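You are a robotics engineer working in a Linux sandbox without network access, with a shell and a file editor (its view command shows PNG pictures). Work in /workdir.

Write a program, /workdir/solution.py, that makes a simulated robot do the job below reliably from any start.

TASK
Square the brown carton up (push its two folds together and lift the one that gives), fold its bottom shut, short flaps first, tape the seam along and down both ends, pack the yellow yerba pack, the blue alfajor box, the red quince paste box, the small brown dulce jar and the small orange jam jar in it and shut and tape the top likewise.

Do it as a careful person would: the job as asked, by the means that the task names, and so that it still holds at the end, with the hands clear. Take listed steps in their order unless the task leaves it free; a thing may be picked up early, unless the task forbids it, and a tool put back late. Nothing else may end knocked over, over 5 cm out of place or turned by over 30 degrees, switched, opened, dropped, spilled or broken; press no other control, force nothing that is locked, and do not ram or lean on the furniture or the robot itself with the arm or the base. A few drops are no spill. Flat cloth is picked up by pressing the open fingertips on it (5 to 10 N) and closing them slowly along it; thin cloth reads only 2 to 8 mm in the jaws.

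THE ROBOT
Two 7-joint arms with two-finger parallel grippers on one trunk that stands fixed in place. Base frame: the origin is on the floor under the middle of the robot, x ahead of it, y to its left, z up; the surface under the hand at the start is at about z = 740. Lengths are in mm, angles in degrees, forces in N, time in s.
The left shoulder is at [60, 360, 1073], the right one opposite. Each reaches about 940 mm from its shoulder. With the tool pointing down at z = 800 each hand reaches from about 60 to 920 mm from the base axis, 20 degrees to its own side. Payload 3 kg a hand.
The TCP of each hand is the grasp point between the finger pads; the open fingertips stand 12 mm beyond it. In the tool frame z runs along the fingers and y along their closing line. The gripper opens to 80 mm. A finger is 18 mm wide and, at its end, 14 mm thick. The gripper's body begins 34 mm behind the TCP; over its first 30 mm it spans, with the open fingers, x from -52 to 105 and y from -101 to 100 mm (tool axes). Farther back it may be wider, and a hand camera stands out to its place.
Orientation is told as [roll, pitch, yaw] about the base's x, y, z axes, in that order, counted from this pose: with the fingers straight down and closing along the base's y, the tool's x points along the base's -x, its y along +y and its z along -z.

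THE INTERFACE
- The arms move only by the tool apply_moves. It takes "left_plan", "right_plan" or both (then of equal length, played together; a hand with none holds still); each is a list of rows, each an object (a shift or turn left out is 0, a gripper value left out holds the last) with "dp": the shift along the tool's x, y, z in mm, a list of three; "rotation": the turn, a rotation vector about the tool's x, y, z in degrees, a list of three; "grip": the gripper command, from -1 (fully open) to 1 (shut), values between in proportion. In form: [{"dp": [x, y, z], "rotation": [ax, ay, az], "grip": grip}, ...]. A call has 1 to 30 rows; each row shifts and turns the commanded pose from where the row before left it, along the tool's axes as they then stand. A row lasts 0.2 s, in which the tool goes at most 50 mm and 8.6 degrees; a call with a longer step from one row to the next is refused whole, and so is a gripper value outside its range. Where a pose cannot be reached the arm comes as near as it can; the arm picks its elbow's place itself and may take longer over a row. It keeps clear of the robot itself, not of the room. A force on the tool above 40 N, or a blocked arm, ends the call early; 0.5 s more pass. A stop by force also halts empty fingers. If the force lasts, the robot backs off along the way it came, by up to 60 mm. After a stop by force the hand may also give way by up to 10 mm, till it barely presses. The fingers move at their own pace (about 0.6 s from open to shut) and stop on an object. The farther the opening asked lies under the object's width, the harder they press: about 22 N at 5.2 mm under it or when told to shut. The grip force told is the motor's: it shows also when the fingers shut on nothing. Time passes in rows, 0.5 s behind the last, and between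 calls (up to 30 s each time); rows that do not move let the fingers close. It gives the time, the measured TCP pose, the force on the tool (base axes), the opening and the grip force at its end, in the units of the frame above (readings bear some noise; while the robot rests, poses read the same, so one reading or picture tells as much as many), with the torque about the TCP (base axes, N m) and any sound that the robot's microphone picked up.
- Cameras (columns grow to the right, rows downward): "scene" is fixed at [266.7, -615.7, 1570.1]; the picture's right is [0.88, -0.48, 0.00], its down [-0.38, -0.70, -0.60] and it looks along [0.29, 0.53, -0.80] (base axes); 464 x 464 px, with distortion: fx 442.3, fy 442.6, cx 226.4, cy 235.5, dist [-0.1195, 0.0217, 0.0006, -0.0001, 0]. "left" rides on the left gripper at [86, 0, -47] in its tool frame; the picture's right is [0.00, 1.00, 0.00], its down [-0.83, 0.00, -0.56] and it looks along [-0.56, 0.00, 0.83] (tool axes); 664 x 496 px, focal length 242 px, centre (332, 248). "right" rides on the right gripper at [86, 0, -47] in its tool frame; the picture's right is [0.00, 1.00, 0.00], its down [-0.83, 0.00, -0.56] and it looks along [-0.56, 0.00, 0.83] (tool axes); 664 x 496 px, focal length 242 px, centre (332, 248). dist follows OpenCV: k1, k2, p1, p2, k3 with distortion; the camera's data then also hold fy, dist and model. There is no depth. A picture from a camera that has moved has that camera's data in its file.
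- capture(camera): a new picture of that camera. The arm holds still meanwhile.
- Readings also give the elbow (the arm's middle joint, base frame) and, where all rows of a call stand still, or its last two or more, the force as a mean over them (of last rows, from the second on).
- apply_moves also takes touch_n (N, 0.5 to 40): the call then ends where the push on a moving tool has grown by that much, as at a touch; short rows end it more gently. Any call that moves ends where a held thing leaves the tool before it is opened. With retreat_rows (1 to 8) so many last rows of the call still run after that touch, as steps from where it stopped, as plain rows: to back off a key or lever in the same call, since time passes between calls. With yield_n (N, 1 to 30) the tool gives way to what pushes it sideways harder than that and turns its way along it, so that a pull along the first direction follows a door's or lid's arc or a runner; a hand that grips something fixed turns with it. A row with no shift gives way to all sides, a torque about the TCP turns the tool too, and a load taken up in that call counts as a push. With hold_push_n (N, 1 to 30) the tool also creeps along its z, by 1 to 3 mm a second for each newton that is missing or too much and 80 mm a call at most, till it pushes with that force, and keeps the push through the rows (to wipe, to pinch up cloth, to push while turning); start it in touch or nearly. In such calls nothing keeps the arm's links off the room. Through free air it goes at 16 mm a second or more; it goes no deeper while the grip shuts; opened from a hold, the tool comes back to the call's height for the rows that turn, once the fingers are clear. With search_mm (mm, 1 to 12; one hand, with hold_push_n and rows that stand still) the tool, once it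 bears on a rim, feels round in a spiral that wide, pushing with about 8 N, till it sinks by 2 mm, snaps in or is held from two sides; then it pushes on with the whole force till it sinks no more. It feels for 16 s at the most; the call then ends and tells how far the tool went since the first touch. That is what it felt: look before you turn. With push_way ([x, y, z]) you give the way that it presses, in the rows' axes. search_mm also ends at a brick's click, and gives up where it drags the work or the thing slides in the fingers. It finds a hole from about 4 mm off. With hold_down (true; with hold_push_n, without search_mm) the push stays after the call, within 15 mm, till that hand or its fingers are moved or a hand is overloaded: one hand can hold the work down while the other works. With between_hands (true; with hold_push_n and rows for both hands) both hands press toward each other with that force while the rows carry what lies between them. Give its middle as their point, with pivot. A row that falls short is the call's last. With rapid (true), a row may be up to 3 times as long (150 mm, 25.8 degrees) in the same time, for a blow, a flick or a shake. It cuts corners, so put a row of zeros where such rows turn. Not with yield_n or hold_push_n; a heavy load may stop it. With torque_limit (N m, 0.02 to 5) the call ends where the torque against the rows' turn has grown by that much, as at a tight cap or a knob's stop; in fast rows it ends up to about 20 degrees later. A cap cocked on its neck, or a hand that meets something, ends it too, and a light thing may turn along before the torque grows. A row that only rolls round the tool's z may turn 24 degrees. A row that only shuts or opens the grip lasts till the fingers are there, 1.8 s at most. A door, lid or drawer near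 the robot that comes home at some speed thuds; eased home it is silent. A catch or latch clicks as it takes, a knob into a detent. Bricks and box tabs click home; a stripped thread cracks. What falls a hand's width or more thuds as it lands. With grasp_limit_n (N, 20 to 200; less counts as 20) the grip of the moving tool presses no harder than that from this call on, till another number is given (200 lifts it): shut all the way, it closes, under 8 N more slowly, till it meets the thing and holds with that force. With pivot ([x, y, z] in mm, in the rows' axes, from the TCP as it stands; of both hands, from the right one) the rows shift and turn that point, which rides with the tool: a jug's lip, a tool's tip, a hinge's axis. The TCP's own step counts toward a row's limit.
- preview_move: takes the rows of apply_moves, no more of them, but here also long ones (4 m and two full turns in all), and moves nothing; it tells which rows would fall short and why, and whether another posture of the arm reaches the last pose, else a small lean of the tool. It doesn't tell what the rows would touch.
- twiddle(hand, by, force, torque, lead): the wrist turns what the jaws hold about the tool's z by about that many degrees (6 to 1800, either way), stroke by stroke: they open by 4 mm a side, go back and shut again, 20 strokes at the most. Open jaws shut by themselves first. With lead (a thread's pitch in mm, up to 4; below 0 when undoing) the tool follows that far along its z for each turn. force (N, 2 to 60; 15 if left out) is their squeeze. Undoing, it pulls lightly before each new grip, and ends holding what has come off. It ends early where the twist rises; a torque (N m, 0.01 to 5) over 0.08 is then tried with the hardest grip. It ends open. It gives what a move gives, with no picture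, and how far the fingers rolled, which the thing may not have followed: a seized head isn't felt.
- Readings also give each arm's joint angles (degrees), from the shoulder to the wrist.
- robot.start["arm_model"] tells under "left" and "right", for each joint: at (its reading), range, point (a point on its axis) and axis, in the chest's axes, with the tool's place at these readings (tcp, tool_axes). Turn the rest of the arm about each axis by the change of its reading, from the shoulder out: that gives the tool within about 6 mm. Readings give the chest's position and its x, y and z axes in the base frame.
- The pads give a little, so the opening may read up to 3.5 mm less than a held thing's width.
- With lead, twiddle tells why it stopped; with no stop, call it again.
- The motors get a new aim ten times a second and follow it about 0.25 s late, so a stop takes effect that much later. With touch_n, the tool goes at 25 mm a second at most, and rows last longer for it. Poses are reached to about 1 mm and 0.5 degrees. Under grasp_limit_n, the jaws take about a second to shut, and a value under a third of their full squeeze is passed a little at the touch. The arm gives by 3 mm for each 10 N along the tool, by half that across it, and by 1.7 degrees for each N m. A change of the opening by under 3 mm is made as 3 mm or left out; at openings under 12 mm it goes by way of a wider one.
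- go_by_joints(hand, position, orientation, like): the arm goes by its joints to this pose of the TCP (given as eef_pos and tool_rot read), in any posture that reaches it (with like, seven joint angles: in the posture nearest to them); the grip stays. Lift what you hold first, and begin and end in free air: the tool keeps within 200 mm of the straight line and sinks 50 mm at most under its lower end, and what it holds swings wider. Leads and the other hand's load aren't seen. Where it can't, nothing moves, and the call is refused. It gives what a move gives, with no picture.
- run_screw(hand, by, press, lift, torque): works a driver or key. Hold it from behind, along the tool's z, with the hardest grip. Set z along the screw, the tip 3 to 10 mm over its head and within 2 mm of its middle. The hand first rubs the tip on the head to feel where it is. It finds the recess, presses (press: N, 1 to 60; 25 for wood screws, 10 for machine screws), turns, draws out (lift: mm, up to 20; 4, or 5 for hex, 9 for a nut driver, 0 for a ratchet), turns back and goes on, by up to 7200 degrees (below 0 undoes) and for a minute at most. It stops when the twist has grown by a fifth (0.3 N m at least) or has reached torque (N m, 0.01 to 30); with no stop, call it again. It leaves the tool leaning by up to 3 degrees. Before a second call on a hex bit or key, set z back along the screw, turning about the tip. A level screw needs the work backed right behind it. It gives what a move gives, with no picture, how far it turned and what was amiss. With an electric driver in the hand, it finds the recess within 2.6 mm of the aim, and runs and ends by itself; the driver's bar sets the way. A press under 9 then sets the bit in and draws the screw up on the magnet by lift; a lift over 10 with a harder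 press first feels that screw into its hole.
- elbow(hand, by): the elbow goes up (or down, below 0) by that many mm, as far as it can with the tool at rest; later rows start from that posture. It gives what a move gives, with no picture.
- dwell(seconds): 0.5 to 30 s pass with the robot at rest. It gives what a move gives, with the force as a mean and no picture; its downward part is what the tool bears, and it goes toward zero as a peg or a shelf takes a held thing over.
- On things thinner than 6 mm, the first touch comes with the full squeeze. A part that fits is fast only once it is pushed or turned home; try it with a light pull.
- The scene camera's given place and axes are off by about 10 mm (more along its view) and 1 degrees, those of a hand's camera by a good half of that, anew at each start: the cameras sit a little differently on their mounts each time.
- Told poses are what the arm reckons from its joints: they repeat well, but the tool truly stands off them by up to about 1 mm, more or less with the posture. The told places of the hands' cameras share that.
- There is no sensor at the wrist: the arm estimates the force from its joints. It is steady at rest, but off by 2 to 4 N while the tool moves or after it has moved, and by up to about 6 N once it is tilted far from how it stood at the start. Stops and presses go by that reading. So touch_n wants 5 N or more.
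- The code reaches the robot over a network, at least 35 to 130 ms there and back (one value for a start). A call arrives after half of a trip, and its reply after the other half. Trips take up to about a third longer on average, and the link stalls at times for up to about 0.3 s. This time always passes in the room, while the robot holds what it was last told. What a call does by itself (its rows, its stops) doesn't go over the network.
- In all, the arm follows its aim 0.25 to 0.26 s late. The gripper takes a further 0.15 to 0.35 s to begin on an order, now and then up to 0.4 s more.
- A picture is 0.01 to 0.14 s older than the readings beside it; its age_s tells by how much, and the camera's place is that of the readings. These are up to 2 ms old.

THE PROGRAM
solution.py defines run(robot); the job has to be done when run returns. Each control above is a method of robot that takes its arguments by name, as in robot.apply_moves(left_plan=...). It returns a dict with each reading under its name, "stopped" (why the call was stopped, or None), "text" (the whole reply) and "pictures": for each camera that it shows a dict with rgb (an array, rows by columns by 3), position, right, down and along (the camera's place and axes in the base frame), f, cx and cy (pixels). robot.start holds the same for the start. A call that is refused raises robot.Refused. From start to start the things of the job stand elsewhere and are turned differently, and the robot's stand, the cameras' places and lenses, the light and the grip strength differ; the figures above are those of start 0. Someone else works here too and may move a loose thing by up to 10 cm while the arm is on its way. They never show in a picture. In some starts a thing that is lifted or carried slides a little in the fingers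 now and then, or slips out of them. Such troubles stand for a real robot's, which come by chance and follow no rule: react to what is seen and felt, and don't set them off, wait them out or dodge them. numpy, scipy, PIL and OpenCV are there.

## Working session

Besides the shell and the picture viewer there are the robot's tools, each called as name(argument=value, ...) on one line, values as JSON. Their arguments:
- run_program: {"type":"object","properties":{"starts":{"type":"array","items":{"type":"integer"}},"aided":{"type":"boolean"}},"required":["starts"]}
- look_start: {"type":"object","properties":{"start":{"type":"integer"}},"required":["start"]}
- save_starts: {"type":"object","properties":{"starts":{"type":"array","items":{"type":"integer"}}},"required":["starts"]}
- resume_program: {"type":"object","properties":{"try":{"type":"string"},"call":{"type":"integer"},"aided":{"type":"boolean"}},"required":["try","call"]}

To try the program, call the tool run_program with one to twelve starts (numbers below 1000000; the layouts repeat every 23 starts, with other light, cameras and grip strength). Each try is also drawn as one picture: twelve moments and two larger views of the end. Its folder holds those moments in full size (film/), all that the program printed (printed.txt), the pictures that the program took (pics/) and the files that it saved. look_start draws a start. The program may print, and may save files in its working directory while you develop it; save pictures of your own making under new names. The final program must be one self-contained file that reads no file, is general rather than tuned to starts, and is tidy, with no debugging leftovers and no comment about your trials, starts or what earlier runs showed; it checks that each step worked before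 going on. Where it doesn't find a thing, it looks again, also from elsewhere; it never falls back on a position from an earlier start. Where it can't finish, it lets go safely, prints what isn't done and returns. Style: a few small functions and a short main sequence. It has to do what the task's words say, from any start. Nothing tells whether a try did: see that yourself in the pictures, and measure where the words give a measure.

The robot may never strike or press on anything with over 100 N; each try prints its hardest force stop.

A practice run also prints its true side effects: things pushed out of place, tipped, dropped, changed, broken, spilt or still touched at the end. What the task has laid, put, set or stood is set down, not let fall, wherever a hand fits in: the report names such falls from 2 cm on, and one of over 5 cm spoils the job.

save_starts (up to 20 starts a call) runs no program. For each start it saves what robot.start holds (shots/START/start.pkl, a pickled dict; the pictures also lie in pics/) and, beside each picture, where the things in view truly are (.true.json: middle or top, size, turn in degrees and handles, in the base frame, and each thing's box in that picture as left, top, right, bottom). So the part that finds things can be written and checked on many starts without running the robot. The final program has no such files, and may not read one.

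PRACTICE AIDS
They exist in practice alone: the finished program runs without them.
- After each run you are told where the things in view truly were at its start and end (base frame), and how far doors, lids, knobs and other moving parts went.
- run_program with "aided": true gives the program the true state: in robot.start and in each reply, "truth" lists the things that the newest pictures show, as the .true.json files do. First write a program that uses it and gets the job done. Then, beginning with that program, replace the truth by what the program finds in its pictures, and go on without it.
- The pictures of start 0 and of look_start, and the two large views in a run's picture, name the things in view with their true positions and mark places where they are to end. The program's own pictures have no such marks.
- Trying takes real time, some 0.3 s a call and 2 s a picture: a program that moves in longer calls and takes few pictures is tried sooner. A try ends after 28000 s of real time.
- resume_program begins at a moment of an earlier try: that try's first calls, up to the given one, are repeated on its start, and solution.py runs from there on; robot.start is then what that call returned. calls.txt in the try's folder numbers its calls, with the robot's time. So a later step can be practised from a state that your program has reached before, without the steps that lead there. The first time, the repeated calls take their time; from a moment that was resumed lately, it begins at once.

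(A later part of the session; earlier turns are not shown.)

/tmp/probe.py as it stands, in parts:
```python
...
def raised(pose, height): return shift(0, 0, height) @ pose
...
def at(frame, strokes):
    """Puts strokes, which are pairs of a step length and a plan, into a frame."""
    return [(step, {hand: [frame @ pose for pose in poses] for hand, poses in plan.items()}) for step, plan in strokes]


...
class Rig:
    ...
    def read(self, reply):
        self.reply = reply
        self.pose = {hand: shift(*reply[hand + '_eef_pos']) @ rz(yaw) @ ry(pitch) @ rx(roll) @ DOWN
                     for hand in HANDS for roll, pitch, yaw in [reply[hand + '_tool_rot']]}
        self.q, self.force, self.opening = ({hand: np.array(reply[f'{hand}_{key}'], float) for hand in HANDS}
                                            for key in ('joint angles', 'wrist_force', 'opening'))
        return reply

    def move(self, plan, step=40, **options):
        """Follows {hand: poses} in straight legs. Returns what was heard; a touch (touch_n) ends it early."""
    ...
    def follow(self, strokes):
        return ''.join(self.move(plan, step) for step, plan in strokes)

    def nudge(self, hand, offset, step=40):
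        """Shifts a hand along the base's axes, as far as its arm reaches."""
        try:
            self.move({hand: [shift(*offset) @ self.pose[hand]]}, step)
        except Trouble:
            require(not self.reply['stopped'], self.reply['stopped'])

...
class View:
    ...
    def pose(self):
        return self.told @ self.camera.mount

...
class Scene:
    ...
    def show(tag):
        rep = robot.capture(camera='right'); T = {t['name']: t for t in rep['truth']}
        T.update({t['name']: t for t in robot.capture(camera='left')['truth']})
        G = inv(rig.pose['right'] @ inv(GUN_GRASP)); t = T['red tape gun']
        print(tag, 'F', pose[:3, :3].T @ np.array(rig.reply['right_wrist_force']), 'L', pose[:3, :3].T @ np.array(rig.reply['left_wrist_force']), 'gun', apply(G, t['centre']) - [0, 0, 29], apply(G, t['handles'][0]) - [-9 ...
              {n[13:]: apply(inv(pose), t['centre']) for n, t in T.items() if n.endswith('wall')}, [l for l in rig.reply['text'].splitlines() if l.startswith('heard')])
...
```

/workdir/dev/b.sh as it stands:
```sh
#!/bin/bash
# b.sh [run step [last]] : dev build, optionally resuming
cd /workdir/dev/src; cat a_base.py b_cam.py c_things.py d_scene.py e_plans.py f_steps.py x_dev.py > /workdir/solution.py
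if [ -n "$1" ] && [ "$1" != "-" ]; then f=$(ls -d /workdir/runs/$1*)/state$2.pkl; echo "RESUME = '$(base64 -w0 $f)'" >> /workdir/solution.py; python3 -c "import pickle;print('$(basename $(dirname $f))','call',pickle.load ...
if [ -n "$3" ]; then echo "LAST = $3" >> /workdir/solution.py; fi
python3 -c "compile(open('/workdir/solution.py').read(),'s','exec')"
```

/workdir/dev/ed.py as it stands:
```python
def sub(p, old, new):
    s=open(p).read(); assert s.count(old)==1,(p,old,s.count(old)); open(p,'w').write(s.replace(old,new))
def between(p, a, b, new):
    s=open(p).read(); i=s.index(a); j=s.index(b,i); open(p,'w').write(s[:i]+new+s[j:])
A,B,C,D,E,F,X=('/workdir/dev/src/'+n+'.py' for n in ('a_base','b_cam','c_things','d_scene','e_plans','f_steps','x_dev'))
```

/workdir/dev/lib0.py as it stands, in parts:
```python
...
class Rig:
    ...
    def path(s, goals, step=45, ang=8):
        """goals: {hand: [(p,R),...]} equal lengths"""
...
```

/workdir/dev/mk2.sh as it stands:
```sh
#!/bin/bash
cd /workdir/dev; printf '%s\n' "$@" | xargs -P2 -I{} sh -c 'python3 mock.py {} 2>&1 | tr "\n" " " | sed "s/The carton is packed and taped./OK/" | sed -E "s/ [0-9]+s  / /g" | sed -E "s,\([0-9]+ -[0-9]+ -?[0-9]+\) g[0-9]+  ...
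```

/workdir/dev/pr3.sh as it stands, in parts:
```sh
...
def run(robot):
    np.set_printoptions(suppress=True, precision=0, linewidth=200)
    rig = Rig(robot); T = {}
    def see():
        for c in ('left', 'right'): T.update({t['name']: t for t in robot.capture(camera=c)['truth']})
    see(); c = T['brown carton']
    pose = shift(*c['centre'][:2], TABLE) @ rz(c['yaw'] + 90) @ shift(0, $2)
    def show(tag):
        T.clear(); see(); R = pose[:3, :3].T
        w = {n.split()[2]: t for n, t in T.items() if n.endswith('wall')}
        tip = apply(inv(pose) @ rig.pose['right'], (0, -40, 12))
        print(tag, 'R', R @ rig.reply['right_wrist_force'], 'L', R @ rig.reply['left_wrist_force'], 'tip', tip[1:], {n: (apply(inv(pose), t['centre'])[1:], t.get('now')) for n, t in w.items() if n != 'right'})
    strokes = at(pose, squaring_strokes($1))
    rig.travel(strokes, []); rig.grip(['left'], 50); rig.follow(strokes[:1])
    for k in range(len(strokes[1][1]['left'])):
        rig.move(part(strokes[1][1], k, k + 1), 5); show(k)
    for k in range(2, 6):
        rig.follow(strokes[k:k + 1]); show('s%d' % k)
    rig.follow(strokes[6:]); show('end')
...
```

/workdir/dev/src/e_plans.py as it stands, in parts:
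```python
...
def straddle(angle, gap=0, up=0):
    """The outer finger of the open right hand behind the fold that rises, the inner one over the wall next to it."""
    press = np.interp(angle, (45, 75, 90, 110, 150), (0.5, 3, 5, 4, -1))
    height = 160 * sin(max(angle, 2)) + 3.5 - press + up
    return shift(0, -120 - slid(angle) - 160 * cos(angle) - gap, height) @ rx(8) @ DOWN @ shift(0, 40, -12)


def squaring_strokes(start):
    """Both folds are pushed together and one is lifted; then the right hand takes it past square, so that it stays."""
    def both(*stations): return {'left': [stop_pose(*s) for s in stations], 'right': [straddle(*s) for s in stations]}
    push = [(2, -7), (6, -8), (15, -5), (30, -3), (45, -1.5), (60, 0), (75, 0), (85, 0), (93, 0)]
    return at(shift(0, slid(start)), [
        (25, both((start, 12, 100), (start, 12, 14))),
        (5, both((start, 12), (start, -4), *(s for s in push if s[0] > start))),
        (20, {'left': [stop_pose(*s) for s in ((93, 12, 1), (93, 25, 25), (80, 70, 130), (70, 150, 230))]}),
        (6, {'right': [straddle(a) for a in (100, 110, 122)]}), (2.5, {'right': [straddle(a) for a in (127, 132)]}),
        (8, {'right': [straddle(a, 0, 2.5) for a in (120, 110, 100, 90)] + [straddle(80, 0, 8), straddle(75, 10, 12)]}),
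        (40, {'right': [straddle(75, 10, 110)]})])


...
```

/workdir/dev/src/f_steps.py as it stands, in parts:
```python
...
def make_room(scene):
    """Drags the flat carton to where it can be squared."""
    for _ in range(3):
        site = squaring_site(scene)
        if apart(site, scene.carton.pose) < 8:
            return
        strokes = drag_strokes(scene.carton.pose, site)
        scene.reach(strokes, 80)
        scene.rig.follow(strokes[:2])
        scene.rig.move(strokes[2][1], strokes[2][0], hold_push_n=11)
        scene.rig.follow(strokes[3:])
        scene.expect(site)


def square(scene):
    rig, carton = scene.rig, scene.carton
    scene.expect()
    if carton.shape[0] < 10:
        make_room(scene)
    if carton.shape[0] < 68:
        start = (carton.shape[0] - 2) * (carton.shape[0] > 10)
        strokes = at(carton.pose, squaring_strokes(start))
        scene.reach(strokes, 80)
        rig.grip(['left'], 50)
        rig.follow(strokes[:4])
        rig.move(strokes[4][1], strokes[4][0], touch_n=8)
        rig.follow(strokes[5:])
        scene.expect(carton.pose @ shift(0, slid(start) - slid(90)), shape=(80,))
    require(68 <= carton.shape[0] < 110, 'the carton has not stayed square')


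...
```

resume_program(try="124_start6018", call=129, aided=true)

```text
start 6018: the program ran to its end; ended at 230 s after 44 calls; force stops 0; side effects: none; picture: runs/130_start6018/film.png
truly, at the start (base frame, mm): brown carton middle [577.0, -167.0, 742.0], turned -92.0 degrees; yellow yerba pack middle [550.0, 122.0, 775.0], turned 83.0 degrees; brown carton inside top [532.0, -165.0, 823.0], turned -92.0 degrees; blue alfajor box middle [459.0, 133.0, 771.0], turned 83.0 degrees; red quince paste box middle [684.0, 106.0, 767.0], turned 83.0 degrees; small brown dulce jar middle [618.0, 61.0, 779.0], turned 83.0 degrees; small orange jam jar middle [631.0, 165.0, 779.0], turned 83.0 degrees; brown carton back wall middle [572.0, -326.0, 751.0], turned to 178.0 degrees (shut 90.0, open 0.0); brown carton back top flap middle [664.0, -329.0, 751.0], turned to 0.0 degrees (shut 90.0, open 0.0); brown carton back bottom flap middle [481.0, -324.0, 751.0], turned to 0.0 degrees (shut 90.0, open 0.0); brown carton front top flap middle [668.0, -169.0, 742.0], turned to 0.0 degrees (shut 90.0, open 0.0); brown carton left wall middle [578.0, -126.0, 748.0], turned to 2.0 degrees (shut 90.0, open 0.0); brown carton left top flap middle [665.0, -129.0, 748.0], turned to 0.0 degrees (shut 90.0, open 0.0); carton leaflet middle [865.0, -348.0, 873.0], turned -100.0 degrees; brown carton front bottom flap middle [485.0, -164.0, 742.0], turned to 0.0 degrees (shut 90.0, open 0.0); brown carton left bottom flap middle [490.0, -124.0, 748.0], turned to 0.0 degrees (shut 90.0, open 0.0)
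truly, at the end (base frame, mm): brown carton middle [610.0, -226.0, 742.0], turned -110.0 degrees; yellow yerba pack middle [550.0, 122.0, 775.0], turned 83.0 degrees; brown carton inside top [568.0, -210.0, 823.0], turned -110.0 degrees; blue alfajor box middle [459.0, 133.0, 771.0], turned 83.0 degrees; red quince paste box middle [684.0, 106.0, 767.0], turned 83.0 degrees; small brown dulce jar middle [618.0, 61.0, 779.0], turned 83.0 degrees; small orange jam jar middle [631.0, 165.0, 779.0], turned 83.0 degrees; brown carton back wall middle [570.0, -337.0, 854.0], turned to 137.5 degrees (shut 90.0, open 0.0); brown carton back top flap middle [656.0, -368.0, 854.0], turned to 0.1 degrees (shut 90.0, open 0.0); brown carton back bottom flap middle [484.0, -305.0, 854.0], turned to 0.1 degrees (shut 90.0, open 0.0); brown carton right wall middle [548.0, -395.0, 796.0], turned to 42.5 degrees (shut 90.0, open 0.0); brown carton right top flap middle [631.0, -425.0, 796.0], turned to -0.0 degrees (shut 90.0, open 0.0); brown carton right bottom flap middle [466.0, -365.0, 796.0], turned to -0.0 degrees (shut 90.0, open 0.0); brown carton left wall middle [631.0, -167.0, 799.0], turned to 42.5 degrees (shut 90.0, open 0.0); brown carton left top flap middle [714.0, -197.0, 799.0], turned to -0.0 degrees (shut 90.0, open 0.0); brown carton left bottom flap middle [549.0, -137.0, 799.0], turned to -0.0 degrees (shut 90.0, open 0.0)
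truly, parts that move: brown carton back wall turns from 90 (shut) to 0 (open) degrees: 178 at the start, 76.6 to 178 on the way, 137.5 at the end; brown carton back top flap turns from 90 (shut) to 0 (open) degrees: 0 at the start, 0 to 0.1 on the way, 0.1 at the end; brown carton back bottom flap turns from 90 (shut) to 0 (open) degrees: 0 at the start, 0 to 0.1 on the way, 0.1 at the end; brown carton front top flap turns from 90 (shut) to 0 (open) degrees: 0 at the start, 0 to 0.2 on the way, 0.2 at the end; brown carton left wall turns from 90 (shut) to 0 (open) degrees: 2 at the start, 2 to 103.4 on the way, 42.5 at the end; brown carton left top flap turns from 90 (shut) to 0 (open) degrees: 0 at the start, 0 to 0 on the way, -0 at the end; brown carton front bottom flap turns from 90 (shut) to 0 (open) degrees: 0 at the start, 0 to 0.4 on the way, 0.4 at the end; brown carton left bottom flap turns from 90 (shut) to 0 (open) degrees: 0 at the start, 0 to 0 on the way, -0 at the end
0 R [-1.  0.  1.] L [-1. -0.  0.] tip [-261.   97.] {'left': (array([59., 55.]), 38.7), 'back': (array([-125.,  106.]), 141.3)}
1 R [-1. -3.  2.] L [-0.  6. -0.] tip [-247.   99.] {'left': (array([57., 56.]), 39.6), 'back': (array([-126.,  108.]), 140.4)}
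2 R [-1.  0.  0.] L [ 1. -0. -0.] tip [-237.  116.] {'left': (array([59., 65.]), 48.3), 'back': (array([-116.,  125.]), 131.7)}
3 R [-0. -6. -1.] L [1. 8. 6.] tip [-220.  141.] {'left': (array([61., 75.]), 61.5), 'back': (array([-98., 148.]), 118.5)}
4 R [-1. -0. -1.] L [-1.  4.  1.] tip [-195.  155.] {'left': (array([60., 83.]), 81.7), 'back': (array([-72., 164.]), 98.3)}
5 R [-0. -3. -1.] L [ 1.  1. -2.] tip [-177.  159.] {'left': (array([64., 86.]), 93.6), 'back': (array([-53., 168.]), 86.4)}
6 R [-0. -1. -1.] L [ 1.  2. -2.] tip [-161.  159.] {'left': (array([68., 90.]), 103.4), 'back': (array([-35., 168.]), 76.6)}
s2 R [ 0. -0. -0.] L [ 2. -1. -1.] tip [-160.  159.] {'back': (array([-108.,  114.]), 137.5), 'left': (array([73., 59.]), 42.5)}
s3 R [0. 2. 0.] L [ 0. -0.  1.] tip [-84. 136.] {'back': (array([-108.,  114.]), 137.5), 'left': (array([73., 59.]), 42.5)}
s4 R [-0. -0. -0.] L [ 0. -0.  1.] tip [-62. 121.] {'back': (array([-108.,  114.]), 137.5), 'left': (array([73., 59.]), 42.5)}
s5 R [-2.  1.  0.] L [-0. -1.  1.] tip [-205.  166.] {'back': (array([-108.,  114.]), 137.5), 'left': (array([73., 59.]), 42.5)}
end R [-1.  0. -1.] L [-0.  1.  1.] tip [-205.  264.] {'back': (array([-108.,  114.]), 137.5), 'left': (array([73., 59.]), 42.5)}
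```

```bash
cp /workdir/dev/solution_119.py /workdir/solution.py
```

```text
(no output)
```

```bash
cd /workdir/dev; python3 - <<'E'
import sys; sys.path.insert(0,'/workdir/dev')
from ed import *
sub(E, "def squaring_strokes(start):", "def squaring_strokes(start, lower=0):")
sub(E, """        (6, {'right': [straddle(a) for a in (100, 110, 122)]}), (2.5, {'right': [straddle(a) for a in (127, 132)]}),
""", """        (6, {'right': [straddle(a, 0, -lower) for a in (100, 110, 122)]}),
        (2.5, {'right': [straddle(a, 0, -lower) for a in (127, 132)]}),
""")
sub(F, """        rig.follow(strokes[:4])
        rig.move(strokes[4][1], strokes[4][0], touch_n=8)
""", """        rig.follow(strokes[:2])
        if start:                               # creases that were bent before are limp: a finger pins the carton down
            rig.move({'right': [raised(rig.aim['right'], -15)]}, 1.5, touch_n=7)
            lower = strokes[1][1]['right'][-1][2, 3] - rig.pose['right'][2, 3]
            strokes = at(carton.pose, squaring_strokes(start, lower))
        rig.follow(strokes[2:4])
        rig.move(strokes[4][1], strokes[4][0], touch_n=8)
""")
E
python3 - <<'E'
s=open('/workdir/dev/pr3.sh').read()
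a=s.index("    for k in range(len(strokes[1][1]"); b=s.index("    for k in range(2, 6)")
s=s[:a]+"""    rig.follow(strokes[1:2]); show('s1')
    rig.move({'right': [raised(rig.aim['right'], -15)]}, 1.5, touch_n=7)
    lower = strokes[1][1]['right'][-1][2, 3] - rig.pose['right'][2, 3]; show('low %.1f' % lower)
    strokes = at(pose, squaring_strokes($1, lower))
"""+s[b:]
open('/workdir/dev/pr3.sh','w').write(s)
E
./pr3.sh 36 0
```

```text
(no output)
```

resume_program(try="124_start6018", call=129, aided=true)

```text
start 6018: the program ran to its end; ended at 227 s after 30 calls; force stops 0; side effects: none; picture: runs/131_start6018/film.png
truly, at the start (base frame, mm): brown carton middle [577.0, -167.0, 742.0], turned -92.0 degrees; yellow yerba pack middle [550.0, 122.0, 775.0], turned 83.0 degrees; brown carton inside top [532.0, -165.0, 823.0], turned -92.0 degrees; blue alfajor box middle [459.0, 133.0, 771.0], turned 83.0 degrees; red quince paste box middle [684.0, 106.0, 767.0], turned 83.0 degrees; small brown dulce jar middle [618.0, 61.0, 779.0], turned 83.0 degrees; small orange jam jar middle [631.0, 165.0, 779.0], turned 83.0 degrees; brown carton back wall middle [572.0, -326.0, 751.0], turned to 178.0 degrees (shut 90.0, open 0.0); brown carton back top flap middle [664.0, -329.0, 751.0], turned to 0.0 degrees (shut 90.0, open 0.0); brown carton back bottom flap middle [481.0, -324.0, 751.0], turned to 0.0 degrees (shut 90.0, open 0.0); brown carton front top flap middle [668.0, -169.0, 742.0], turned to 0.0 degrees (shut 90.0, open 0.0); brown carton left wall middle [578.0, -126.0, 748.0], turned to 2.0 degrees (shut 90.0, open 0.0); brown carton left top flap middle [665.0, -129.0, 748.0], turned to 0.0 degrees (shut 90.0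, open 0.0); carton leaflet middle [865.0, -348.0, 873.0], turned -100.0 degrees; brown carton front bottom flap middle [485.0, -164.0, 742.0], turned to 0.0 degrees (shut 90.0, open 0.0); brown carton left bottom flap middle [490.0, -124.0, 748.0], turned to 0.0 degrees (shut 90.0, open 0.0)
truly, at the end (base frame, mm): brown carton middle [596.0, -266.0, 742.0], turned -110.0 degrees; yellow yerba pack middle [550.0, 122.0, 775.0], turned 83.0 degrees; blue alfajor box middle [459.0, 133.0, 771.0], turned 83.0 degrees; red quince paste box middle [684.0, 106.0, 767.0], turned 83.0 degrees; small brown dulce jar middle [618.0, 61.0, 779.0], turned 83.0 degrees; small orange jam jar middle [631.0, 165.0, 779.0], turned 83.0 degrees; brown carton back wall middle [582.0, -303.0, 900.0], turned to 104.6 degrees (shut 90.0, open 0.0); brown carton back top flap middle [668.0, -335.0, 900.0], turned to 0.1 degrees (shut 90.0, open 0.0); brown carton back bottom flap middle [496.0, -272.0, 900.0], turned to 0.1 degrees (shut 90.0, open 0.0); brown carton right wall middle [547.0, -399.0, 821.0], turned to 75.4 degrees (shut 90.0, open 0.0); brown carton right top flap middle [629.0, -429.0, 820.0], turned to -0.0 degrees (shut 90.0, open 0.0); brown carton right bottom flap middle [465.0, -369.0, 820.0], turned to -0.0 degrees (shut 90.0, open 0.0); brown carton left wall middle [631.0, -170.0, 822.0], turned to 75.4 degrees (shut 90.0, open 0.0); brown carton left bottom flap middle [549.0, -140.0, 822.0], turned to -0.0 degrees (shut 90.0, open 0.0); brown carton left top flap middle [713.0, -200.0, 822.0], turned to -0.0 degrees (shut 90.0, open 0.0); green parts tray middle [563.0, 121.0, 746.0], turned 83.0 degrees
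truly, parts that move: brown carton back wall turns from 90 (shut) to 0 (open) degrees: 178 at the start, 49.2 to 178 on the way, 104.6 at the end; brown carton back top flap turns from 90 (shut) to 0 (open) degrees: 0 at the start, 0 to 0.1 on the way, 0.1 at the end; brown carton back bottom flap turns from 90 (shut) to 0 (open) degrees: 0 at the start, 0 to 0.1 on the way, 0.1 at the end; brown carton front top flap turns from 90 (shut) to 0 (open) degrees: 0 at the start, 0 to 0.1 on the way, 0.1 at the end; brown carton left wall turns from 90 (shut) to 0 (open) degrees: 2 at the start, 2 to 130.8 on the way, 75.4 at the end; brown carton left top flap turns from 90 (shut) to 0 (open) degrees: 0 at the start, 0 to 0 on the way, -0 at the end; brown carton front bottom flap turns from 90 (shut) to 0 (open) degrees: 0 at the start, 0 to 0.1 on the way, 0.1 at the end; brown carton left bottom flap turns from 90 (shut) to 0 (open) degrees: 0 at the start, 0 to 0 on the way, -0 at the end
s1 R [ 2. -1. -1.] L [-1.  1. -2.] tip [-161.  159.] {'left': (array([69., 90.]), 102.9), 'back': (array([-36., 168.]), 77.1)}
low 3.4 R [-1. -1.  1.] L [-0.  0. -2.] tip [-161.  155.] {'left': (array([69., 89.]), 103.3), 'back': (array([-36., 166.]), 76.7)}
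s2 R [-0. -1.  1.] L [-1. -0. -0.] tip [-160.  155.] {'back': (array([-36., 165.]), 86.3), 'left': (array([81., 83.]), 93.7)}
s3 R [-0. -1.  0.] L [-0. -1.  1.] tip [-83. 133.] {'back': (array([ 46., 142.]), 58.9), 'left': (array([126.,  71.]), 121.1)}
s4 R [ 3. -2.  0.] L [-0. -1.  1.] tip [-61. 117.] {'back': (array([ 70., 126.]), 49.2), 'left': (array([140.,  63.]), 130.8)}
s5 R [1. 1. 0.] L [ 0. -1.  1.] tip [-203.  166.] {'back': (array([-72., 160.]), 104.6), 'left': (array([70., 82.]), 75.4)}
end R [-1.  0. -1.] L [ 0. -1.  1.] tip [-203.  264.] {'back': (array([-72., 160.]), 104.6), 'left': (array([70., 82.]), 75.4)}
```

```bash
cp /workdir/dev/solution_119.py /workdir/solution.py
```

```text
(no output)
```

```bash
cd /workdir/dev; python3 - <<'E'
import sys; sys.path.insert(0,'/workdir/dev')
from ed import *
sub(F, """            lower = strokes[1][1]['right'][-1][2, 3] - rig.pose['right'][2, 3]
""", """            rig.nudge('right', (0, 0, -2))
            lower = strokes[1][1]['right'][-1][2, 3] - rig.aim['right'][2, 3]
""")
E
head -12 mock.py | grep -n "solution\|src"; ./b.sh - - 2; (nohup ./mk2.sh $(seq 0 22) > /tmp/mock.txt 2>&1 &); sleep 1; echo started
```

```text
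2:SRC='/workdir/dev/src/'
started
```

resume_program(try="124_start6018", call=129, aided=true)

```text
start 6018: the program ran to its end; ended at 384 s after 122 calls; force stops 0; side effects: none; picture: runs/132_start6018/film.png
truly, at the start (base frame, mm): brown carton middle [577.0, -167.0, 742.0], turned -92.0 degrees; yellow yerba pack middle [550.0, 122.0, 775.0], turned 83.0 degrees; brown carton inside top [532.0, -165.0, 823.0], turned -92.0 degrees; blue alfajor box middle [459.0, 133.0, 771.0], turned 83.0 degrees; red quince paste box middle [684.0, 106.0, 767.0], turned 83.0 degrees; small brown dulce jar middle [618.0, 61.0, 779.0], turned 83.0 degrees; small orange jam jar middle [631.0, 165.0, 779.0], turned 83.0 degrees; brown carton back wall middle [572.0, -326.0, 751.0], turned to 178.0 degrees (shut 90.0, open 0.0); brown carton back top flap middle [664.0, -329.0, 751.0], turned to 0.0 degrees (shut 90.0, open 0.0); brown carton back bottom flap middle [481.0, -324.0, 751.0], turned to 0.0 degrees (shut 90.0, open 0.0); brown carton front top flap middle [668.0, -169.0, 742.0], turned to 0.0 degrees (shut 90.0, open 0.0); brown carton left wall middle [578.0, -126.0, 748.0], turned to 2.0 degrees (shut 90.0, open 0.0); brown carton left top flap middle [665.0, -129.0, 748.0], turned to 0.0 degrees (shut 90.0, open 0.0); carton leaflet middle [865.0, -348.0, 873.0], turned -100.0 degrees; brown carton front bottom flap middle [485.0, -164.0, 742.0], turned to 0.0 degrees (shut 90.0, open 0.0); brown carton left bottom flap middle [490.0, -124.0, 748.0], turned to 0.0 degrees (shut 90.0, open 0.0)
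truly, at the end (base frame, mm): brown carton middle [462.0, -188.0, 871.0], turned -105.0 degrees; yellow yerba pack middle [550.0, 122.0, 775.0], turned 83.0 degrees; brown carton inside top [541.0, -209.0, 916.0], turned -105.0 degrees; blue alfajor box middle [459.0, 133.0, 771.0], turned 83.0 degrees; red quince paste box middle [684.0, 106.0, 767.0], turned 83.0 degrees; small brown dulce jar middle [618.0, 61.0, 779.0], turned 83.0 degrees; small orange jam jar middle [631.0, 165.0, 779.0], turned 83.0 degrees; brown carton right bottom flap middle [510.0, -327.0, 959.0], turned to -0.0 degrees (shut 90.0, open 0.0); brown carton left bottom flap middle [572.0, -91.0, 959.0], turned to -0.0 degrees (shut 90.0, open 0.0); brown carton left wall middle [572.0, -91.0, 871.0], turned to 89.7 degrees (shut 90.0, open 0.0); brown carton right wall middle [510.0, -327.0, 871.0], turned to 89.7 degrees (shut 90.0, open 0.0); brown carton back bottom flap middle [620.0, -230.0, 963.0], turned to 0.1 degrees (shut 90.0, open 0.0); brown carton front bottom flap middle [462.0, -188.0, 963.0], turned to 0.1 degrees (shut 90.0, open 0.0); brown carton back wall middle [620.0, -230.0, 871.0], turned to 90.3 degrees (shut 90.0, open 0.0); brown carton left top flap middle [572.0, -91.0, 784.0], turned to -0.0 degrees (shut 90.0, open 0.0); brown carton right top flap middle [510.0, -327.0, 784.0], turned to -0.0 degrees (shut 90.0, open 0.0)
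truly, parts that move: brown carton back wall turns from 90 (shut) to 0 (open) degrees: 178 at the start, 47.6 to 178 on the way, 90.3 at the end; brown carton back top flap turns from 90 (shut) to 0 (open) degrees: 0 at the start, 0 to 0.8 on the way, 0.4 at the end; brown carton back bottom flap turns from 90 (shut) to 0 (open) degrees: 0 at the start, 0 to 0.1 on the way, 0.1 at the end; brown carton front top flap turns from 90 (shut) to 0 (open) degrees: 0 at the start, 0 to 0.2 on the way, 0.1 at the end; brown carton left wall turns from 90 (shut) to 0 (open) degrees: 2 at the start, 2 to 132.4 on the way, 89.7 at the end; brown carton left top flap turns from 90 (shut) to 0 (open) degrees: 0 at the start, 0 to 0 on the way, -0 at the end; brown carton front bottom flap turns from 90 (shut) to 0 (open) degrees: 0 at the start, 0 to 0.1 on the way, 0.1 at the end; brown carton left bottom flap turns from 90 (shut) to 0 (open) degrees: 0 at the start, 0 to 0 on the way, -0 at the end
all done 122 191
```

```bash
cp /workdir/dev/solution_119.py /workdir/solution.py; grep "^F.*carton\|RETRY\|DONE" /workdir/runs/132_start6018/log.txt | sed -E 's/ Bb0.* w/ w/' | cut -c1-100; wc -l /tmp/mock.txt; grep -c OK /tmp/mock.txt; grep -n "src\|solution" /workdir/dev/mock.py | head -3
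```

```text
F 52 carton [ 606. -236.  -20.] [39.] [0.84] err [1.3 0.3] -0.3 w39
DONE 0 fmax 3
F 62 carton [ 607. -235.  -20.] [38.] [0.68] err [ 0.6 -1.3] -0.1 w39
F 88 carton [ 595. -266.  -20.] [76.] [0.7] err [ 0.9 -0.9] -0.5 w76
DONE 1 fmax 5
F 122 carton [ 541. -209.   76.] [ 1.  1.  2. -3.] [0.79] err [0.3 0.5] -0.6 w90
DONE 2 fmax 12
4 /tmp/mock.txt
4
2:SRC='/workdir/dev/src/'
```

```bash
cd /workdir/dev; grep -c OK /tmp/mock.txt; cat /tmp/mock.txt | tail -30; pgrep -af mk2; cat fin.sh; md5sum /workdir/solution.py solution_1*.py
```

```text
23
0 298      5s cage1:30/233  (523 -136 16) g32 m[22] 1s cage0:19/126  (534 -159 35) g44 m[19,21,20,32,27] 3s cage0:33/153 J11 H (-16, 8, -1) J12 J13 J14 J15OK {'6:lim': 7} 22s 
2 348      7s cage0:21/217  (541 -175 19) g30 m[22] 2s cage0:18/108  (574 -213 26) g65 m[18,29,20,32,22] 6s cage0:33/152 [alf 1 l12] H (-16, 8, -1)OK {} 26s 
3 400      11s cage1:30/196  (595 -255 -8) g8 m[4] 3s cage2:19/140  (548 -241 28) g31 m[18,29,19,32,22] 12s cage0:28/121 H (-16, 8, -1)OK {} 40s 
4 496     (598 -166 21) g57 m[8,26] 53s cage1:27/233 J6  (642 -195 17) g33 m[25] 1s cage2:19/161  (601 -176 21) g59 m[12,29,16,32,19] 55s cage0:33/153 H (-16, 8, -1) [dul 0 l24] J14 [dul 0 l18] J15 J17OK {} 122s 
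1 496     (598 -166 21) g142 m[8,26] 97s cage0:18/233  (641 -166 11) g33 m[20] 2s cage2:20/161  (601 -176 21) g110 m[12,29,16,32,19] 101s cage0:33/153 J11 H (-16, 8, -1) J12 [qui 0 l12] [qui 0 l-24] [qui 0 l18] J13 J14 J15OK {} 214s 
6 398      27s cage0:21/233  (500 -177 1) g28 m[29] 1s cage2:20/161  (541 -133 36) g65 m[18,21,20,32,27] 21s cage0:33/153 J11 H (-16, 8, -1) J12 J13 J14 J15OK {} 61s 
7 446      14s cage1:21/219  (582 -211 20) g34 m[20] 1s cage0:24/122  (570 -218 27) g51 m[18,29,20,32,22] 9s cage0:33/153 H (-16, 8, -1)OK {} 35s 
5 448      62s cage0:18/233  (596 -124 19) g31 m[20] 1s cage0:26/161  (589 -185 25) g75 m[16,29,22,32,22] 41s cage0:33/153 H (-16, 8, -1)OK {} 115s 
9 202      1s cage1:31/233  (463 -173 16) g34 m[18] 2s cage2:16/84  (457 -127 49) g15 m[20,26,13,32,27] 3s cage0:30/153 J11 H (-16, 8, -1) J12 J13 J14 J15OK {} 19s 
8 348      13s cage1:29/218  (477 -210 2) g30 m[26] 1s cage2:19/134  (546 -146 34) g48 m[18,21,19,32,27] 11s cage0:33/153 H (-16, 8, -1) J13OK {} 37s 
10 346      3s cage1:23/201  (492 -222 12) g30 m[23] 2s cage2:19/157  (531 -248 34) g67 m[19,28,18,32,25] 4s cage0:33/153 H (-16, 8, -1)OK {} 20s 
11 448      12s cage1:27/233  (593 -199 17) g37 m[29] 1s cage0:20/120  (568 -204 28) g34 m[19,29,20,32,28] 10s cage0:33/153 H (-16, 8, -1) J12 J14 J15OK {} 34s 
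12 348      16s cage1:29/233  (532 -167 -7) g35 m[28] 1s cage0:15/138  (546 -146 34) g71 m[18,21,19,32,27] 8s cage0:32/153 J11 H (-16, 8, -1) J12 J13 J14OK {} 36s 
14 350      9s cage0:21/171  (599 -237 -8) g13 m[20] 1s cage2:19/119  (574 -213 26) g54 m[18,29,20,32,22] 7s cage0:32/122 H (-16, 8, -1) J14 J15OK {} 28s 
15 348      9s cage0:21/206  (586 -259 19) g25 m[18] 2s cage2:19/97  (546 -146 34) g31 m[18,21,19,32,27] 8s cage0:32/143 H (-16, 8, -1) J12OK {} 30s 
13 446     63s cage0:18/233  (591 -196 16) g49 m[25] 2s cage0:21/161  (589 -185 25) g121 m[16,29,22,32,22] 39s cage0:33/153 J11 H (-16, 8, -1) J13 J14 J15OK {} 114s 
16 448      17s cage0:18/209  (551 -254 19) g19 m[15] 1s cage0:19/108  (556 -240 26) g20 m[14,29,18,32,19] 9s cage0:33/144 J11 H (-8, 12, -1) J12 J13 J14OK {} 39s 
17 200  (441 -176 -18) g18 m[8,11] (441 -176 -18) g18 m[8,11]   1s cage1:30/206 J6 J6  (446 -221 18) g20 m[9] 3s cage2:16/76  (458 -130 50) g23 m[22,26,14,32,27] 2s cage0:32/141 H (-16, 8, -1) J15 J17 J17OK {} 20s 
18 396      6s cage1:28/222  (541 -231 16) g31 m[20] 2s cage0:19/120  (558 -229 27) g28 m[18,29,18,32,22] 4s cage0:33/153 H (-16, 8, -1) [qui 0 l-24] [qui 0 l-30] [qui 0 l0] J13 J14 J15OK {} 24s 
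19 400      14s cage0:21/226  (572 -182 20) g31 m[20] 2s cage0:24/129  (567 -178 29) g41 m[18,27,20,32,28] 9s cage0:33/153 J11 H (-16, 8, -1) J12 J13 J15OK {} 37s 
20 398      30s cage1:28/233  (549 -118 18) g33 m[20] 1s cage0:22/117  (541 -133 36) g53 m[18,21,20,32,27] 19s cage0:33/153 J11 H (-16, 8, -1) J12 J13 J14 J15OK {} 62s 
22 398      10s cage1:28/233  (548 -167 13) g34 m[29] 1s cage0:18/105  (567 -178 29) g46 m[17,27,20,32,28] 9s cage0:33/153 [alf 0 l-30] H (-16, 8, -1) J14 J15OK {} 31s 
21 498  (628 -51 -20) g34 m[30,27] (628 -51 -20) g34 m[30,27]  (600 -166 20) g130 m[6,27] 79s cage1:28/233  (643 -109 1) g27 m[28] 1s cage2:20/161  (603 -176 21) g66 m[12,29,14,32,19] 108s cage0:33/153 H (-16, 8, -1) J14 [jam 0 l18]OK {} 201s 
#!/bin/bash
cd /workdir/dev/src; cat a_base.py b_cam.py c_things.py d_scene.py e_plans.py f_steps.py > /workdir/solution.py
python3 -c "compile(open('/workdir/solution.py').read(),'s','exec')"; wc -l /workdir/solution.py; md5sum /workdir/solution.py
90267869017a06343d5e6024ba2f8c74  /workdir/solution.py
cbf6f988190069c7aa09abcb89c9b30e  solution_111.py
dd3768620254ae2d43cd679788e43bb6  solution_113.py
90267869017a06343d5e6024ba2f8c74  solution_119.py
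ee8adbf7451b25bc759ebcfc4b6bd5ca  solution_124.py
```

```bash
cd /workdir/dev; ./fin.sh && cp /workdir/solution.py solution_133.py && rm -rf bak133 && cp -r src bak133; awk 'length>120' /workdir/solution.py | wc -l; diff solution_119.py solution_133.py; python3 -m pyflakes /workdir/solution.py 2>&1 | head
```

```text
1857 /workdir/solution.py
c0755aa2d47b030ab3e52c62dee4b0d8  /workdir/solution.py
0
1002c1002
< def squaring_strokes(start):
---
> def squaring_strokes(start, lower=0):
1005c1005
<     push = [(0, -1), (2, -7), (6, -8), (15, -5), (30, -3), (45, -1.5), (60, 0), (75, 0), (85, 0), (93, 0)]
---
>     push = [(2, -7), (6, -8), (15, -5), (30, -3), (45, -1.5), (60, 0), (75, 0), (85, 0), (93, 0)]
1007,1009c1007,1011
<         (25, both((start, 12, 100), (start, 12, 14))), (5, both((start, 12), *(s for s in push if s[0] >= start))),
<         (20, {'left': [stop_pose(93, 25, 25), stop_pose(80, 70, 130), stop_pose(70, 150, 230)]}),
<         (6, {'right': [straddle(a) for a in (100, 110, 122)]}), (2.5, {'right': [straddle(a) for a in (127, 132)]}),
---
>         (25, both((start, 12, 100), (start, 12, 14))),
>         (5, both((start, 12), (start, -4), *(s for s in push if s[0] > start))),
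>         (20, {'left': [stop_pose(*s) for s in ((93, 12, 1), (93, 25, 25), (80, 70, 130), (70, 150, 230))]}),
>         (6, {'right': [straddle(a, 0, -lower) for a in (100, 110, 122)]}),
>         (2.5, {'right': [straddle(a, 0, -lower) for a in (127, 132)]}),
1195c1197,1198
<             (20, gun((150, 40, 0), (150, -42, 0))), (6, gun((126 - press, -42, 0), (118 - press, -6, 0))),
---
>             (20, gun((150, 40, 0), (150, -42, 0))),
>             (6, gun((126 - 1.5 * press, -42, 0))), (6, gun((118 - press, -6, 0))),
1304c1307
<         start = carton.shape[0] * (carton.shape[0] > 10)
---
>         start = (carton.shape[0] - 2) * (carton.shape[0] > 10)
1308c1311,1317
<         rig.follow(strokes[:4])
---
>         rig.follow(strokes[:2])
>         if start:                               # creases that were bent before are limp: a finger pins the carton down
>             rig.move({'right': [raised(rig.aim['right'], -15)]}, 1.5, touch_n=7)
>             rig.nudge('right', (0, 0, -2))
>             lower = strokes[1][1]['right'][-1][2, 3] - rig.aim['right'][2, 3]
>             strokes = at(carton.pose, squaring_strokes(start, lower))
>         rig.follow(strokes[2:4])
1529c1538
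<     require(any('rip' in rig.follow(at(carton.pose, taping_strokes(height, press + more)[3:5])) for more in (0, 4, 8)),
---
>     require(any('rip' in rig.follow(at(carton.pose, taping_strokes(height, press + more)[3:6])) for more in (0, 7)),
1531,1534c1540,1543
<     rig.follow(strokes[5:6])
<     rig.move(strokes[6][1], strokes[6][0], touch_n=7)
<     longer = rig.pose['right'][2, 3] - strokes[6][1]['right'][0][2, 3] - 9.5     # the touch tells how the gun is held
<     rig.follow(at(carton.pose, taping_strokes(height, press, longer))[7:])
---
>     rig.follow(strokes[6:7])
>     rig.move(strokes[7][1], strokes[7][0], touch_n=7)
>     longer = rig.pose['right'][2, 3] - strokes[7][1]['right'][0][2, 3] - 9.5     # the touch tells how the gun is held
>     rig.follow(at(carton.pose, taping_strokes(height, press, longer))[8:])
python3.13: No module named pyflakes
```

run_program(starts=[7001,7002,7003,7004,7005,7006,7007,7008,7009,7010,7011,7012])

```text
start 7001: the program ran to its end; ended at 1293 s after 924 calls; force stops 0; side effects: none; picture: runs/133_start7001/film.png
truly, at the start (base frame, mm): brown carton middle [413.0, -166.0, 742.0], turned -80.0 degrees; yellow yerba pack middle [558.0, 169.0, 775.0], turned 101.0 degrees; brown carton inside top [370.0, -174.0, 823.0], turned -80.0 degrees; blue alfajor box middle [468.0, 151.0, 771.0], turned 101.0 degrees; red quince paste box middle [690.0, 196.0, 767.0], turned 101.0 degrees; small brown dulce jar middle [642.0, 133.0, 779.0], turned 101.0 degrees; small orange jam jar middle [621.0, 235.0, 779.0], turned 101.0 degrees; green parts tray middle [571.0, 172.0, 746.0], turned 101.0 degrees; brown carton back wall middle [443.0, -323.0, 751.0], turned to 178.0 degrees (shut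 90.0, open 0.0); brown carton back top flap middle [532.0, -306.0, 751.0], turned to 0.0 degrees (shut 90.0, open 0.0); carton leaflet middle [721.0, -227.0, 873.0], turned -84.0 degrees; brown carton front top flap middle [503.0, -149.0, 742.0], turned to 0.0 degrees (shut 90.0, open 0.0); brown carton back bottom flap middle [353.0, -339.0, 751.0], turned to 0.0 degrees (shut 90.0, open 0.0); brown carton left wall middle [406.0, -126.0, 748.0], turned to 2.0 degrees (shut 90.0, open 0.0); brown carton left top flap middle [492.0, -110.0, 748.0], turned to 0.0 degrees (shut 90.0, open 0.0); brown carton front bottom flap middle [324.0, -182.0, 742.0], turned to 0.0 degrees (shut 90.0, open 0.0)
truly, at the end (base frame, mm): brown carton middle [382.0, -84.0, 792.0], turned 50.0 degrees; yellow yerba pack middle [386.0, -197.0, 777.0], turned -33.0 degrees; brown carton inside top [445.0, -136.0, 748.0], turned 50.0 degrees; blue alfajor box middle [489.0, -52.0, 773.0], turned -34.0 degrees; red quince paste box middle [412.0, -160.0, 770.0], turned -33.0 degrees; small brown dulce jar middle [465.0, -132.0, 777.0], turned -118.0 degrees; small orange jam jar middle [621.0, 235.0, 779.0], turned 101.0 degrees; brown carton left top flap middle [369.0, -228.0, 880.0], turned to -0.0 degrees (shut 90.0, open 0.0); brown carton back top flap middle [528.0, -198.0, 878.0], turned to -31.3 degrees (shut 90.0, open 0.0); brown carton right top flap middle [526.0, -40.0, 880.0], turned to -1.4 degrees (shut 90.0, open 0.0); brown carton front top flap middle [366.0, -71.0, 878.0], turned to -30.9 degrees (shut 90.0, open 0.0); brown carton left wall middle [369.0, -228.0, 792.0], turned to 87.7 degrees (shut 90.0, open 0.0); brown carton back wall middle [512.0, -184.0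, 792.0], turned to 92.3 degrees (shut 90.0, open 0.0); brown carton right wall middle [525.0, -41.0, 792.0], turned to 87.7 degrees (shut 90.0, open 0.0); green parts tray middle [571.0, 172.0, 746.0], turned 101.0 degrees; brown carton left bottom flap middle [394.0, -195.0, 746.0], turned to 89.8 degrees (shut 90.0, open 0.0)
truly, parts that move: brown carton back wall turns from 90 (shut) to 0 (open) degrees: 178 at the start, 45.9 to 178 on the way, 92.3 at the end; brown carton back top flap turns from 90 (shut) to 0 (open) degrees: 0 at the start, -66.6 to 1.2 on the way, -31.3 at the end; brown carton front top flap turns from 90 (shut) to 0 (open) degrees: 0 at the start, -65.9 to 1.6 on the way, -30.9 at the end; brown carton back bottom flap turns from 90 (shut) to 0 (open) degrees: 0 at the start, 0 to 90.3 on the way, 90.1 at the end; brown carton left wall turns from 90 (shut) to 0 (open) degrees: 2 at the start, 2 to 134.1 on the way, 87.7 at the end; brown carton left top flap turns from 90 (shut) to 0 (open) degrees: 0 at the start, 0 to 0 on the way, -0 at the end; brown carton front bottom flap turns from 90 (shut) to 0 (open) degrees: 0 at the start, 0 to 90.3 on the way, 90.1 at the end; brown carton left bottom flap turns from 90 (shut) to 0 (open) degrees: 0 at the start, 0 to 165.1 on the way, 89.8 at the end
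Trying to pack the dulce jar: the dulce jar is not in the carton.
Trying to pack the dulce jar: the leaflet is in the way of the dulce jar.
Trying to pack the dulce jar: the leaflet is in the way of the dulce jar.
Trying to pack the dulce jar: the leaflet is in the way of the dulce jar.
Trying to pack the dulce jar: the dulce jar is not to be found.
Trying to pack the dulce jar: the leaflet is in the way of the dulce jar.
Trying to pack the dulce jar: the leaflet is in the way of the dulce jar.
Not done: pack the dulce jar, pack the jam jar, shut the top, tape the top

start 7002: the program ran to its end; ended at 1091 s after 667 calls; force stops 0; side effects: none; picture: runs/133_start7002/film.png
truly, at the start (base frame, mm): brown carton middle [499.0, -237.0, 742.0], turned -63.0 degrees; yellow yerba pack middle [655.0, 80.0, 775.0], turned 169.0 degrees; brown carton inside top [460.0, -257.0, 823.0], turned -63.0 degrees; blue alfajor box middle [637.0, -10.0, 771.0], turned 169.0 degrees; red quince paste box middle [680.0, 213.0, 767.0], turned 169.0 degrees; small brown dulce jar middle [720.0, 144.0, 779.0], turned 169.0 degrees; small orange jam jar middle [618.0, 164.0, 779.0], turned 169.0 degrees; brown carton left wall middle [481.0, -201.0, 748.0], turned to 2.0 degrees (shut 90.0, open 0.0); brown carton left bottom flap middle [403.0, -241.0, 748.0], turned to 0.0 degrees (shut 90.0, open 0.0); brown carton front bottom flap middle [418.0, -278.0, 742.0], turned to 0.0 degrees (shut 90.0, open 0.0); brown carton left top flap middle [559.0, -161.0, 748.0], turned to 0.0 degrees (shut 90.0, open 0.0); brown carton front top flap middle [581.0, -195.0, 742.0], turned to 0.0 degrees (shut 90.0, open 0.0); brown carton back wall middle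 [572.0, -379.0, 751.0], turned to 178.0 degrees (shut 90.0, open 0.0); brown carton back bottom flap middle [491.0, -421.0, 751.0], turned to 0.0 degrees (shut 90.0, open 0.0); green parts tray middle [657.0, 93.0, 746.0], turned 169.0 degrees; brown carton back top flap middle [653.0, -337.0, 751.0], turned to 0.0 degrees (shut 90.0, open 0.0)
truly, at the end (base frame, mm): brown carton middle [471.0, -189.0, 792.0], turned 34.0 degrees; brown carton right top flap middle [587.0, -210.0, 839.0], turned to 89.8 degrees (shut 90.0, open 0.0); brown carton left top flap middle [452.0, -300.0, 839.0], turned to 89.8 degrees (shut 90.0, open 0.0); brown carton back top flap middle [545.0, -287.0, 843.0], turned to 90.1 degrees (shut 90.0, open 0.0); brown carton front top flap middle [494.0, -223.0, 843.0], turned to 90.1 degrees (shut 90.0, open 0.0); brown carton right wall middle [620.0, -186.0, 792.0], turned to 87.6 degrees (shut 90.0, open 0.0); brown carton left wall middle [419.0, -324.0, 792.0], turned to 87.6 degrees (shut 90.0, open 0.0); brown carton back wall middle [568.0, -321.0, 792.0], turned to 92.4 degrees (shut 90.0, open 0.0); green parts tray middle [657.0, 93.0, 746.0], turned 169.0 degrees; red tape gun middle [580.0, -657.0, 769.0], turned 9.0 degrees
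truly, parts that move: brown carton left wall turns from 90 (shut) to 0 (open) degrees: 2 at the start, 2 to 134.5 on the way, 87.6 at the end; brown carton left bottom flap turns from 90 (shut) to 0 (open) degrees: 0 at the start, 0 to 164.2 on the way, 89.7 at the end; brown carton front bottom flap turns from 90 (shut) to 0 (open) degrees: 0 at the start, -0.4 to 90.3 on the way, 90 at the end; brown carton left top flap turns from 90 (shut) to 0 (open) degrees: 0 at the start, 0 to 98.5 on the way, 89.8 at the end; brown carton front top flap turns from 90 (shut) to 0 (open) degrees: 0 at the start, -64.5 to 90.1 on the way, 90.1 at the end; brown carton back wall turns from 90 (shut) to 0 (open) degrees: 178 at the start, 45.5 to 178 on the way, 92.4 at the end; brown carton back bottom flap turns from 90 (shut) to 0 (open) degrees: 0 at the start, 0 to 90.2 on the way, 90 at the end; brown carton back top flap turns from 90 (shut) to 0 (open) degrees: 0 at the start, -66.3 to 90.1 on the way, 90.1 at the end
The carton is packed and taped.

start 7003: the program ran to its end; ended at 1012 s after 602 calls; force stops 0; side effects: none; picture: runs/133_start7003/film.png
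truly, at the start (base frame, mm): brown carton middle [736.0, -260.0, 742.0], turned -92.0 degrees; yellow yerba pack middle [755.0, 106.0, 775.0], turned -8.0 degrees; brown carton inside top [692.0, -259.0, 823.0], turned -92.0 degrees; blue alfajor box middle [767.0, 197.0, 771.0], turned -8.0 degrees; red quince paste box middle [737.0, -28.0, 767.0], turned -8.0 degrees; small brown dulce jar middle [693.0, 38.0, 779.0], turned -8.0 degrees; small orange jam jar middle [796.0, 24.0, 779.0], turned -8.0 degrees; green parts tray middle [753.0, 93.0, 746.0], turned -8.0 degrees; brown carton back bottom flap middle [641.0, -418.0, 751.0], turned to 0.0 degrees (shut 90.0, open 0.0); brown carton back wall middle [732.0, -420.0, 751.0], turned to 178.0 degrees (shut 90.0, open 0.0); brown carton front bottom flap middle [645.0, -258.0, 742.0], turned to 0.0 degrees (shut 90.0, open 0.0); brown carton left bottom flap middle [650.0, -218.0, 748.0], turned to 0.0 degrees (shut 90.0, open 0.0); brown carton left wall middle [737.0, -220.0, 748.0], turned to 2.0 degrees (shut 90.0, open 0.0); brown carton back top flap middle [823.0, -422.0, 751.0], turned to 0.0 degrees (shut 90.0, open 0.0); red tape gun middle [652.0, -667.0, 769.0], turned -9.0 degrees
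truly, at the end (base frame, mm): brown carton middle [513.0, -135.0, 792.0], turned 31.0 degrees; brown carton left top flap middle [487.0, -244.0, 839.0], turned to 89.8 degrees (shut 90.0, open 0.0); brown carton right top flap middle [628.0, -164.0, 839.0], turned to 89.8 degrees (shut 90.0, open 0.0); brown carton front top flap middle [533.0, -170.0, 843.0], turned to 90.1 degrees (shut 90.0, open 0.0); brown carton back top flap middle [581.0, -238.0, 843.0], turned to 90.1 degrees (shut 90.0, open 0.0); brown carton left wall middle [453.0, -266.0, 792.0], turned to 87.6 degrees (shut 90.0, open 0.0); brown carton right wall middle [662.0, -142.0, 792.0], turned to 87.6 degrees (shut 90.0, open 0.0); brown carton back wall middle [602.0, -273.0, 792.0], turned to 92.4 degrees (shut 90.0, open 0.0); green parts tray middle [753.0, 93.0, 746.0], turned -8.0 degrees; red tape gun middle [652.0, -666.0, 769.0], turned -9.0 degrees
truly, parts that move: brown carton back bottom flap turns from 90 (shut) to 0 (open) degrees: 0 at the start, 0 to 90.2 on the way, 90 at the end; brown carton back wall turns from 90 (shut) to 0 (open) degrees: 178 at the start, 45.7 to 178 on the way, 92.4 at the end; brown carton front bottom flap turns from 90 (shut) to 0 (open) degrees: 0 at the start, -0.3 to 90.3 on the way, 90 at the end; brown carton left bottom flap turns from 90 (shut) to 0 (open) degrees: 0 at the start, 0 to 164.4 on the way, 89.7 at the end; brown carton left wall turns from 90 (shut) to 0 (open) degrees: 2 at the start, 2 to 134.3 on the way, 87.6 at the end; brown carton back top flap turns from 90 (shut) to 0 (open) degrees: 0 at the start, -66.8 to 90.1 on the way, 90.1 at the end; brown carton left top flap turns from 90 (shut) to 0 (open) degrees: 0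 at the start, 0 to 98.8 on the way, 89.8 at the end; brown carton front top flap turns from 90 (shut) to 0 (open) degrees: 0 at the start, -64.7 to 90.2 on the way, 90.1 at the end
The carton is packed and taped.

start 7004: the program ran to its end; ended at 1054 s after 638 calls; force stops 0; side effects: none; picture: runs/133_start7004/film.png
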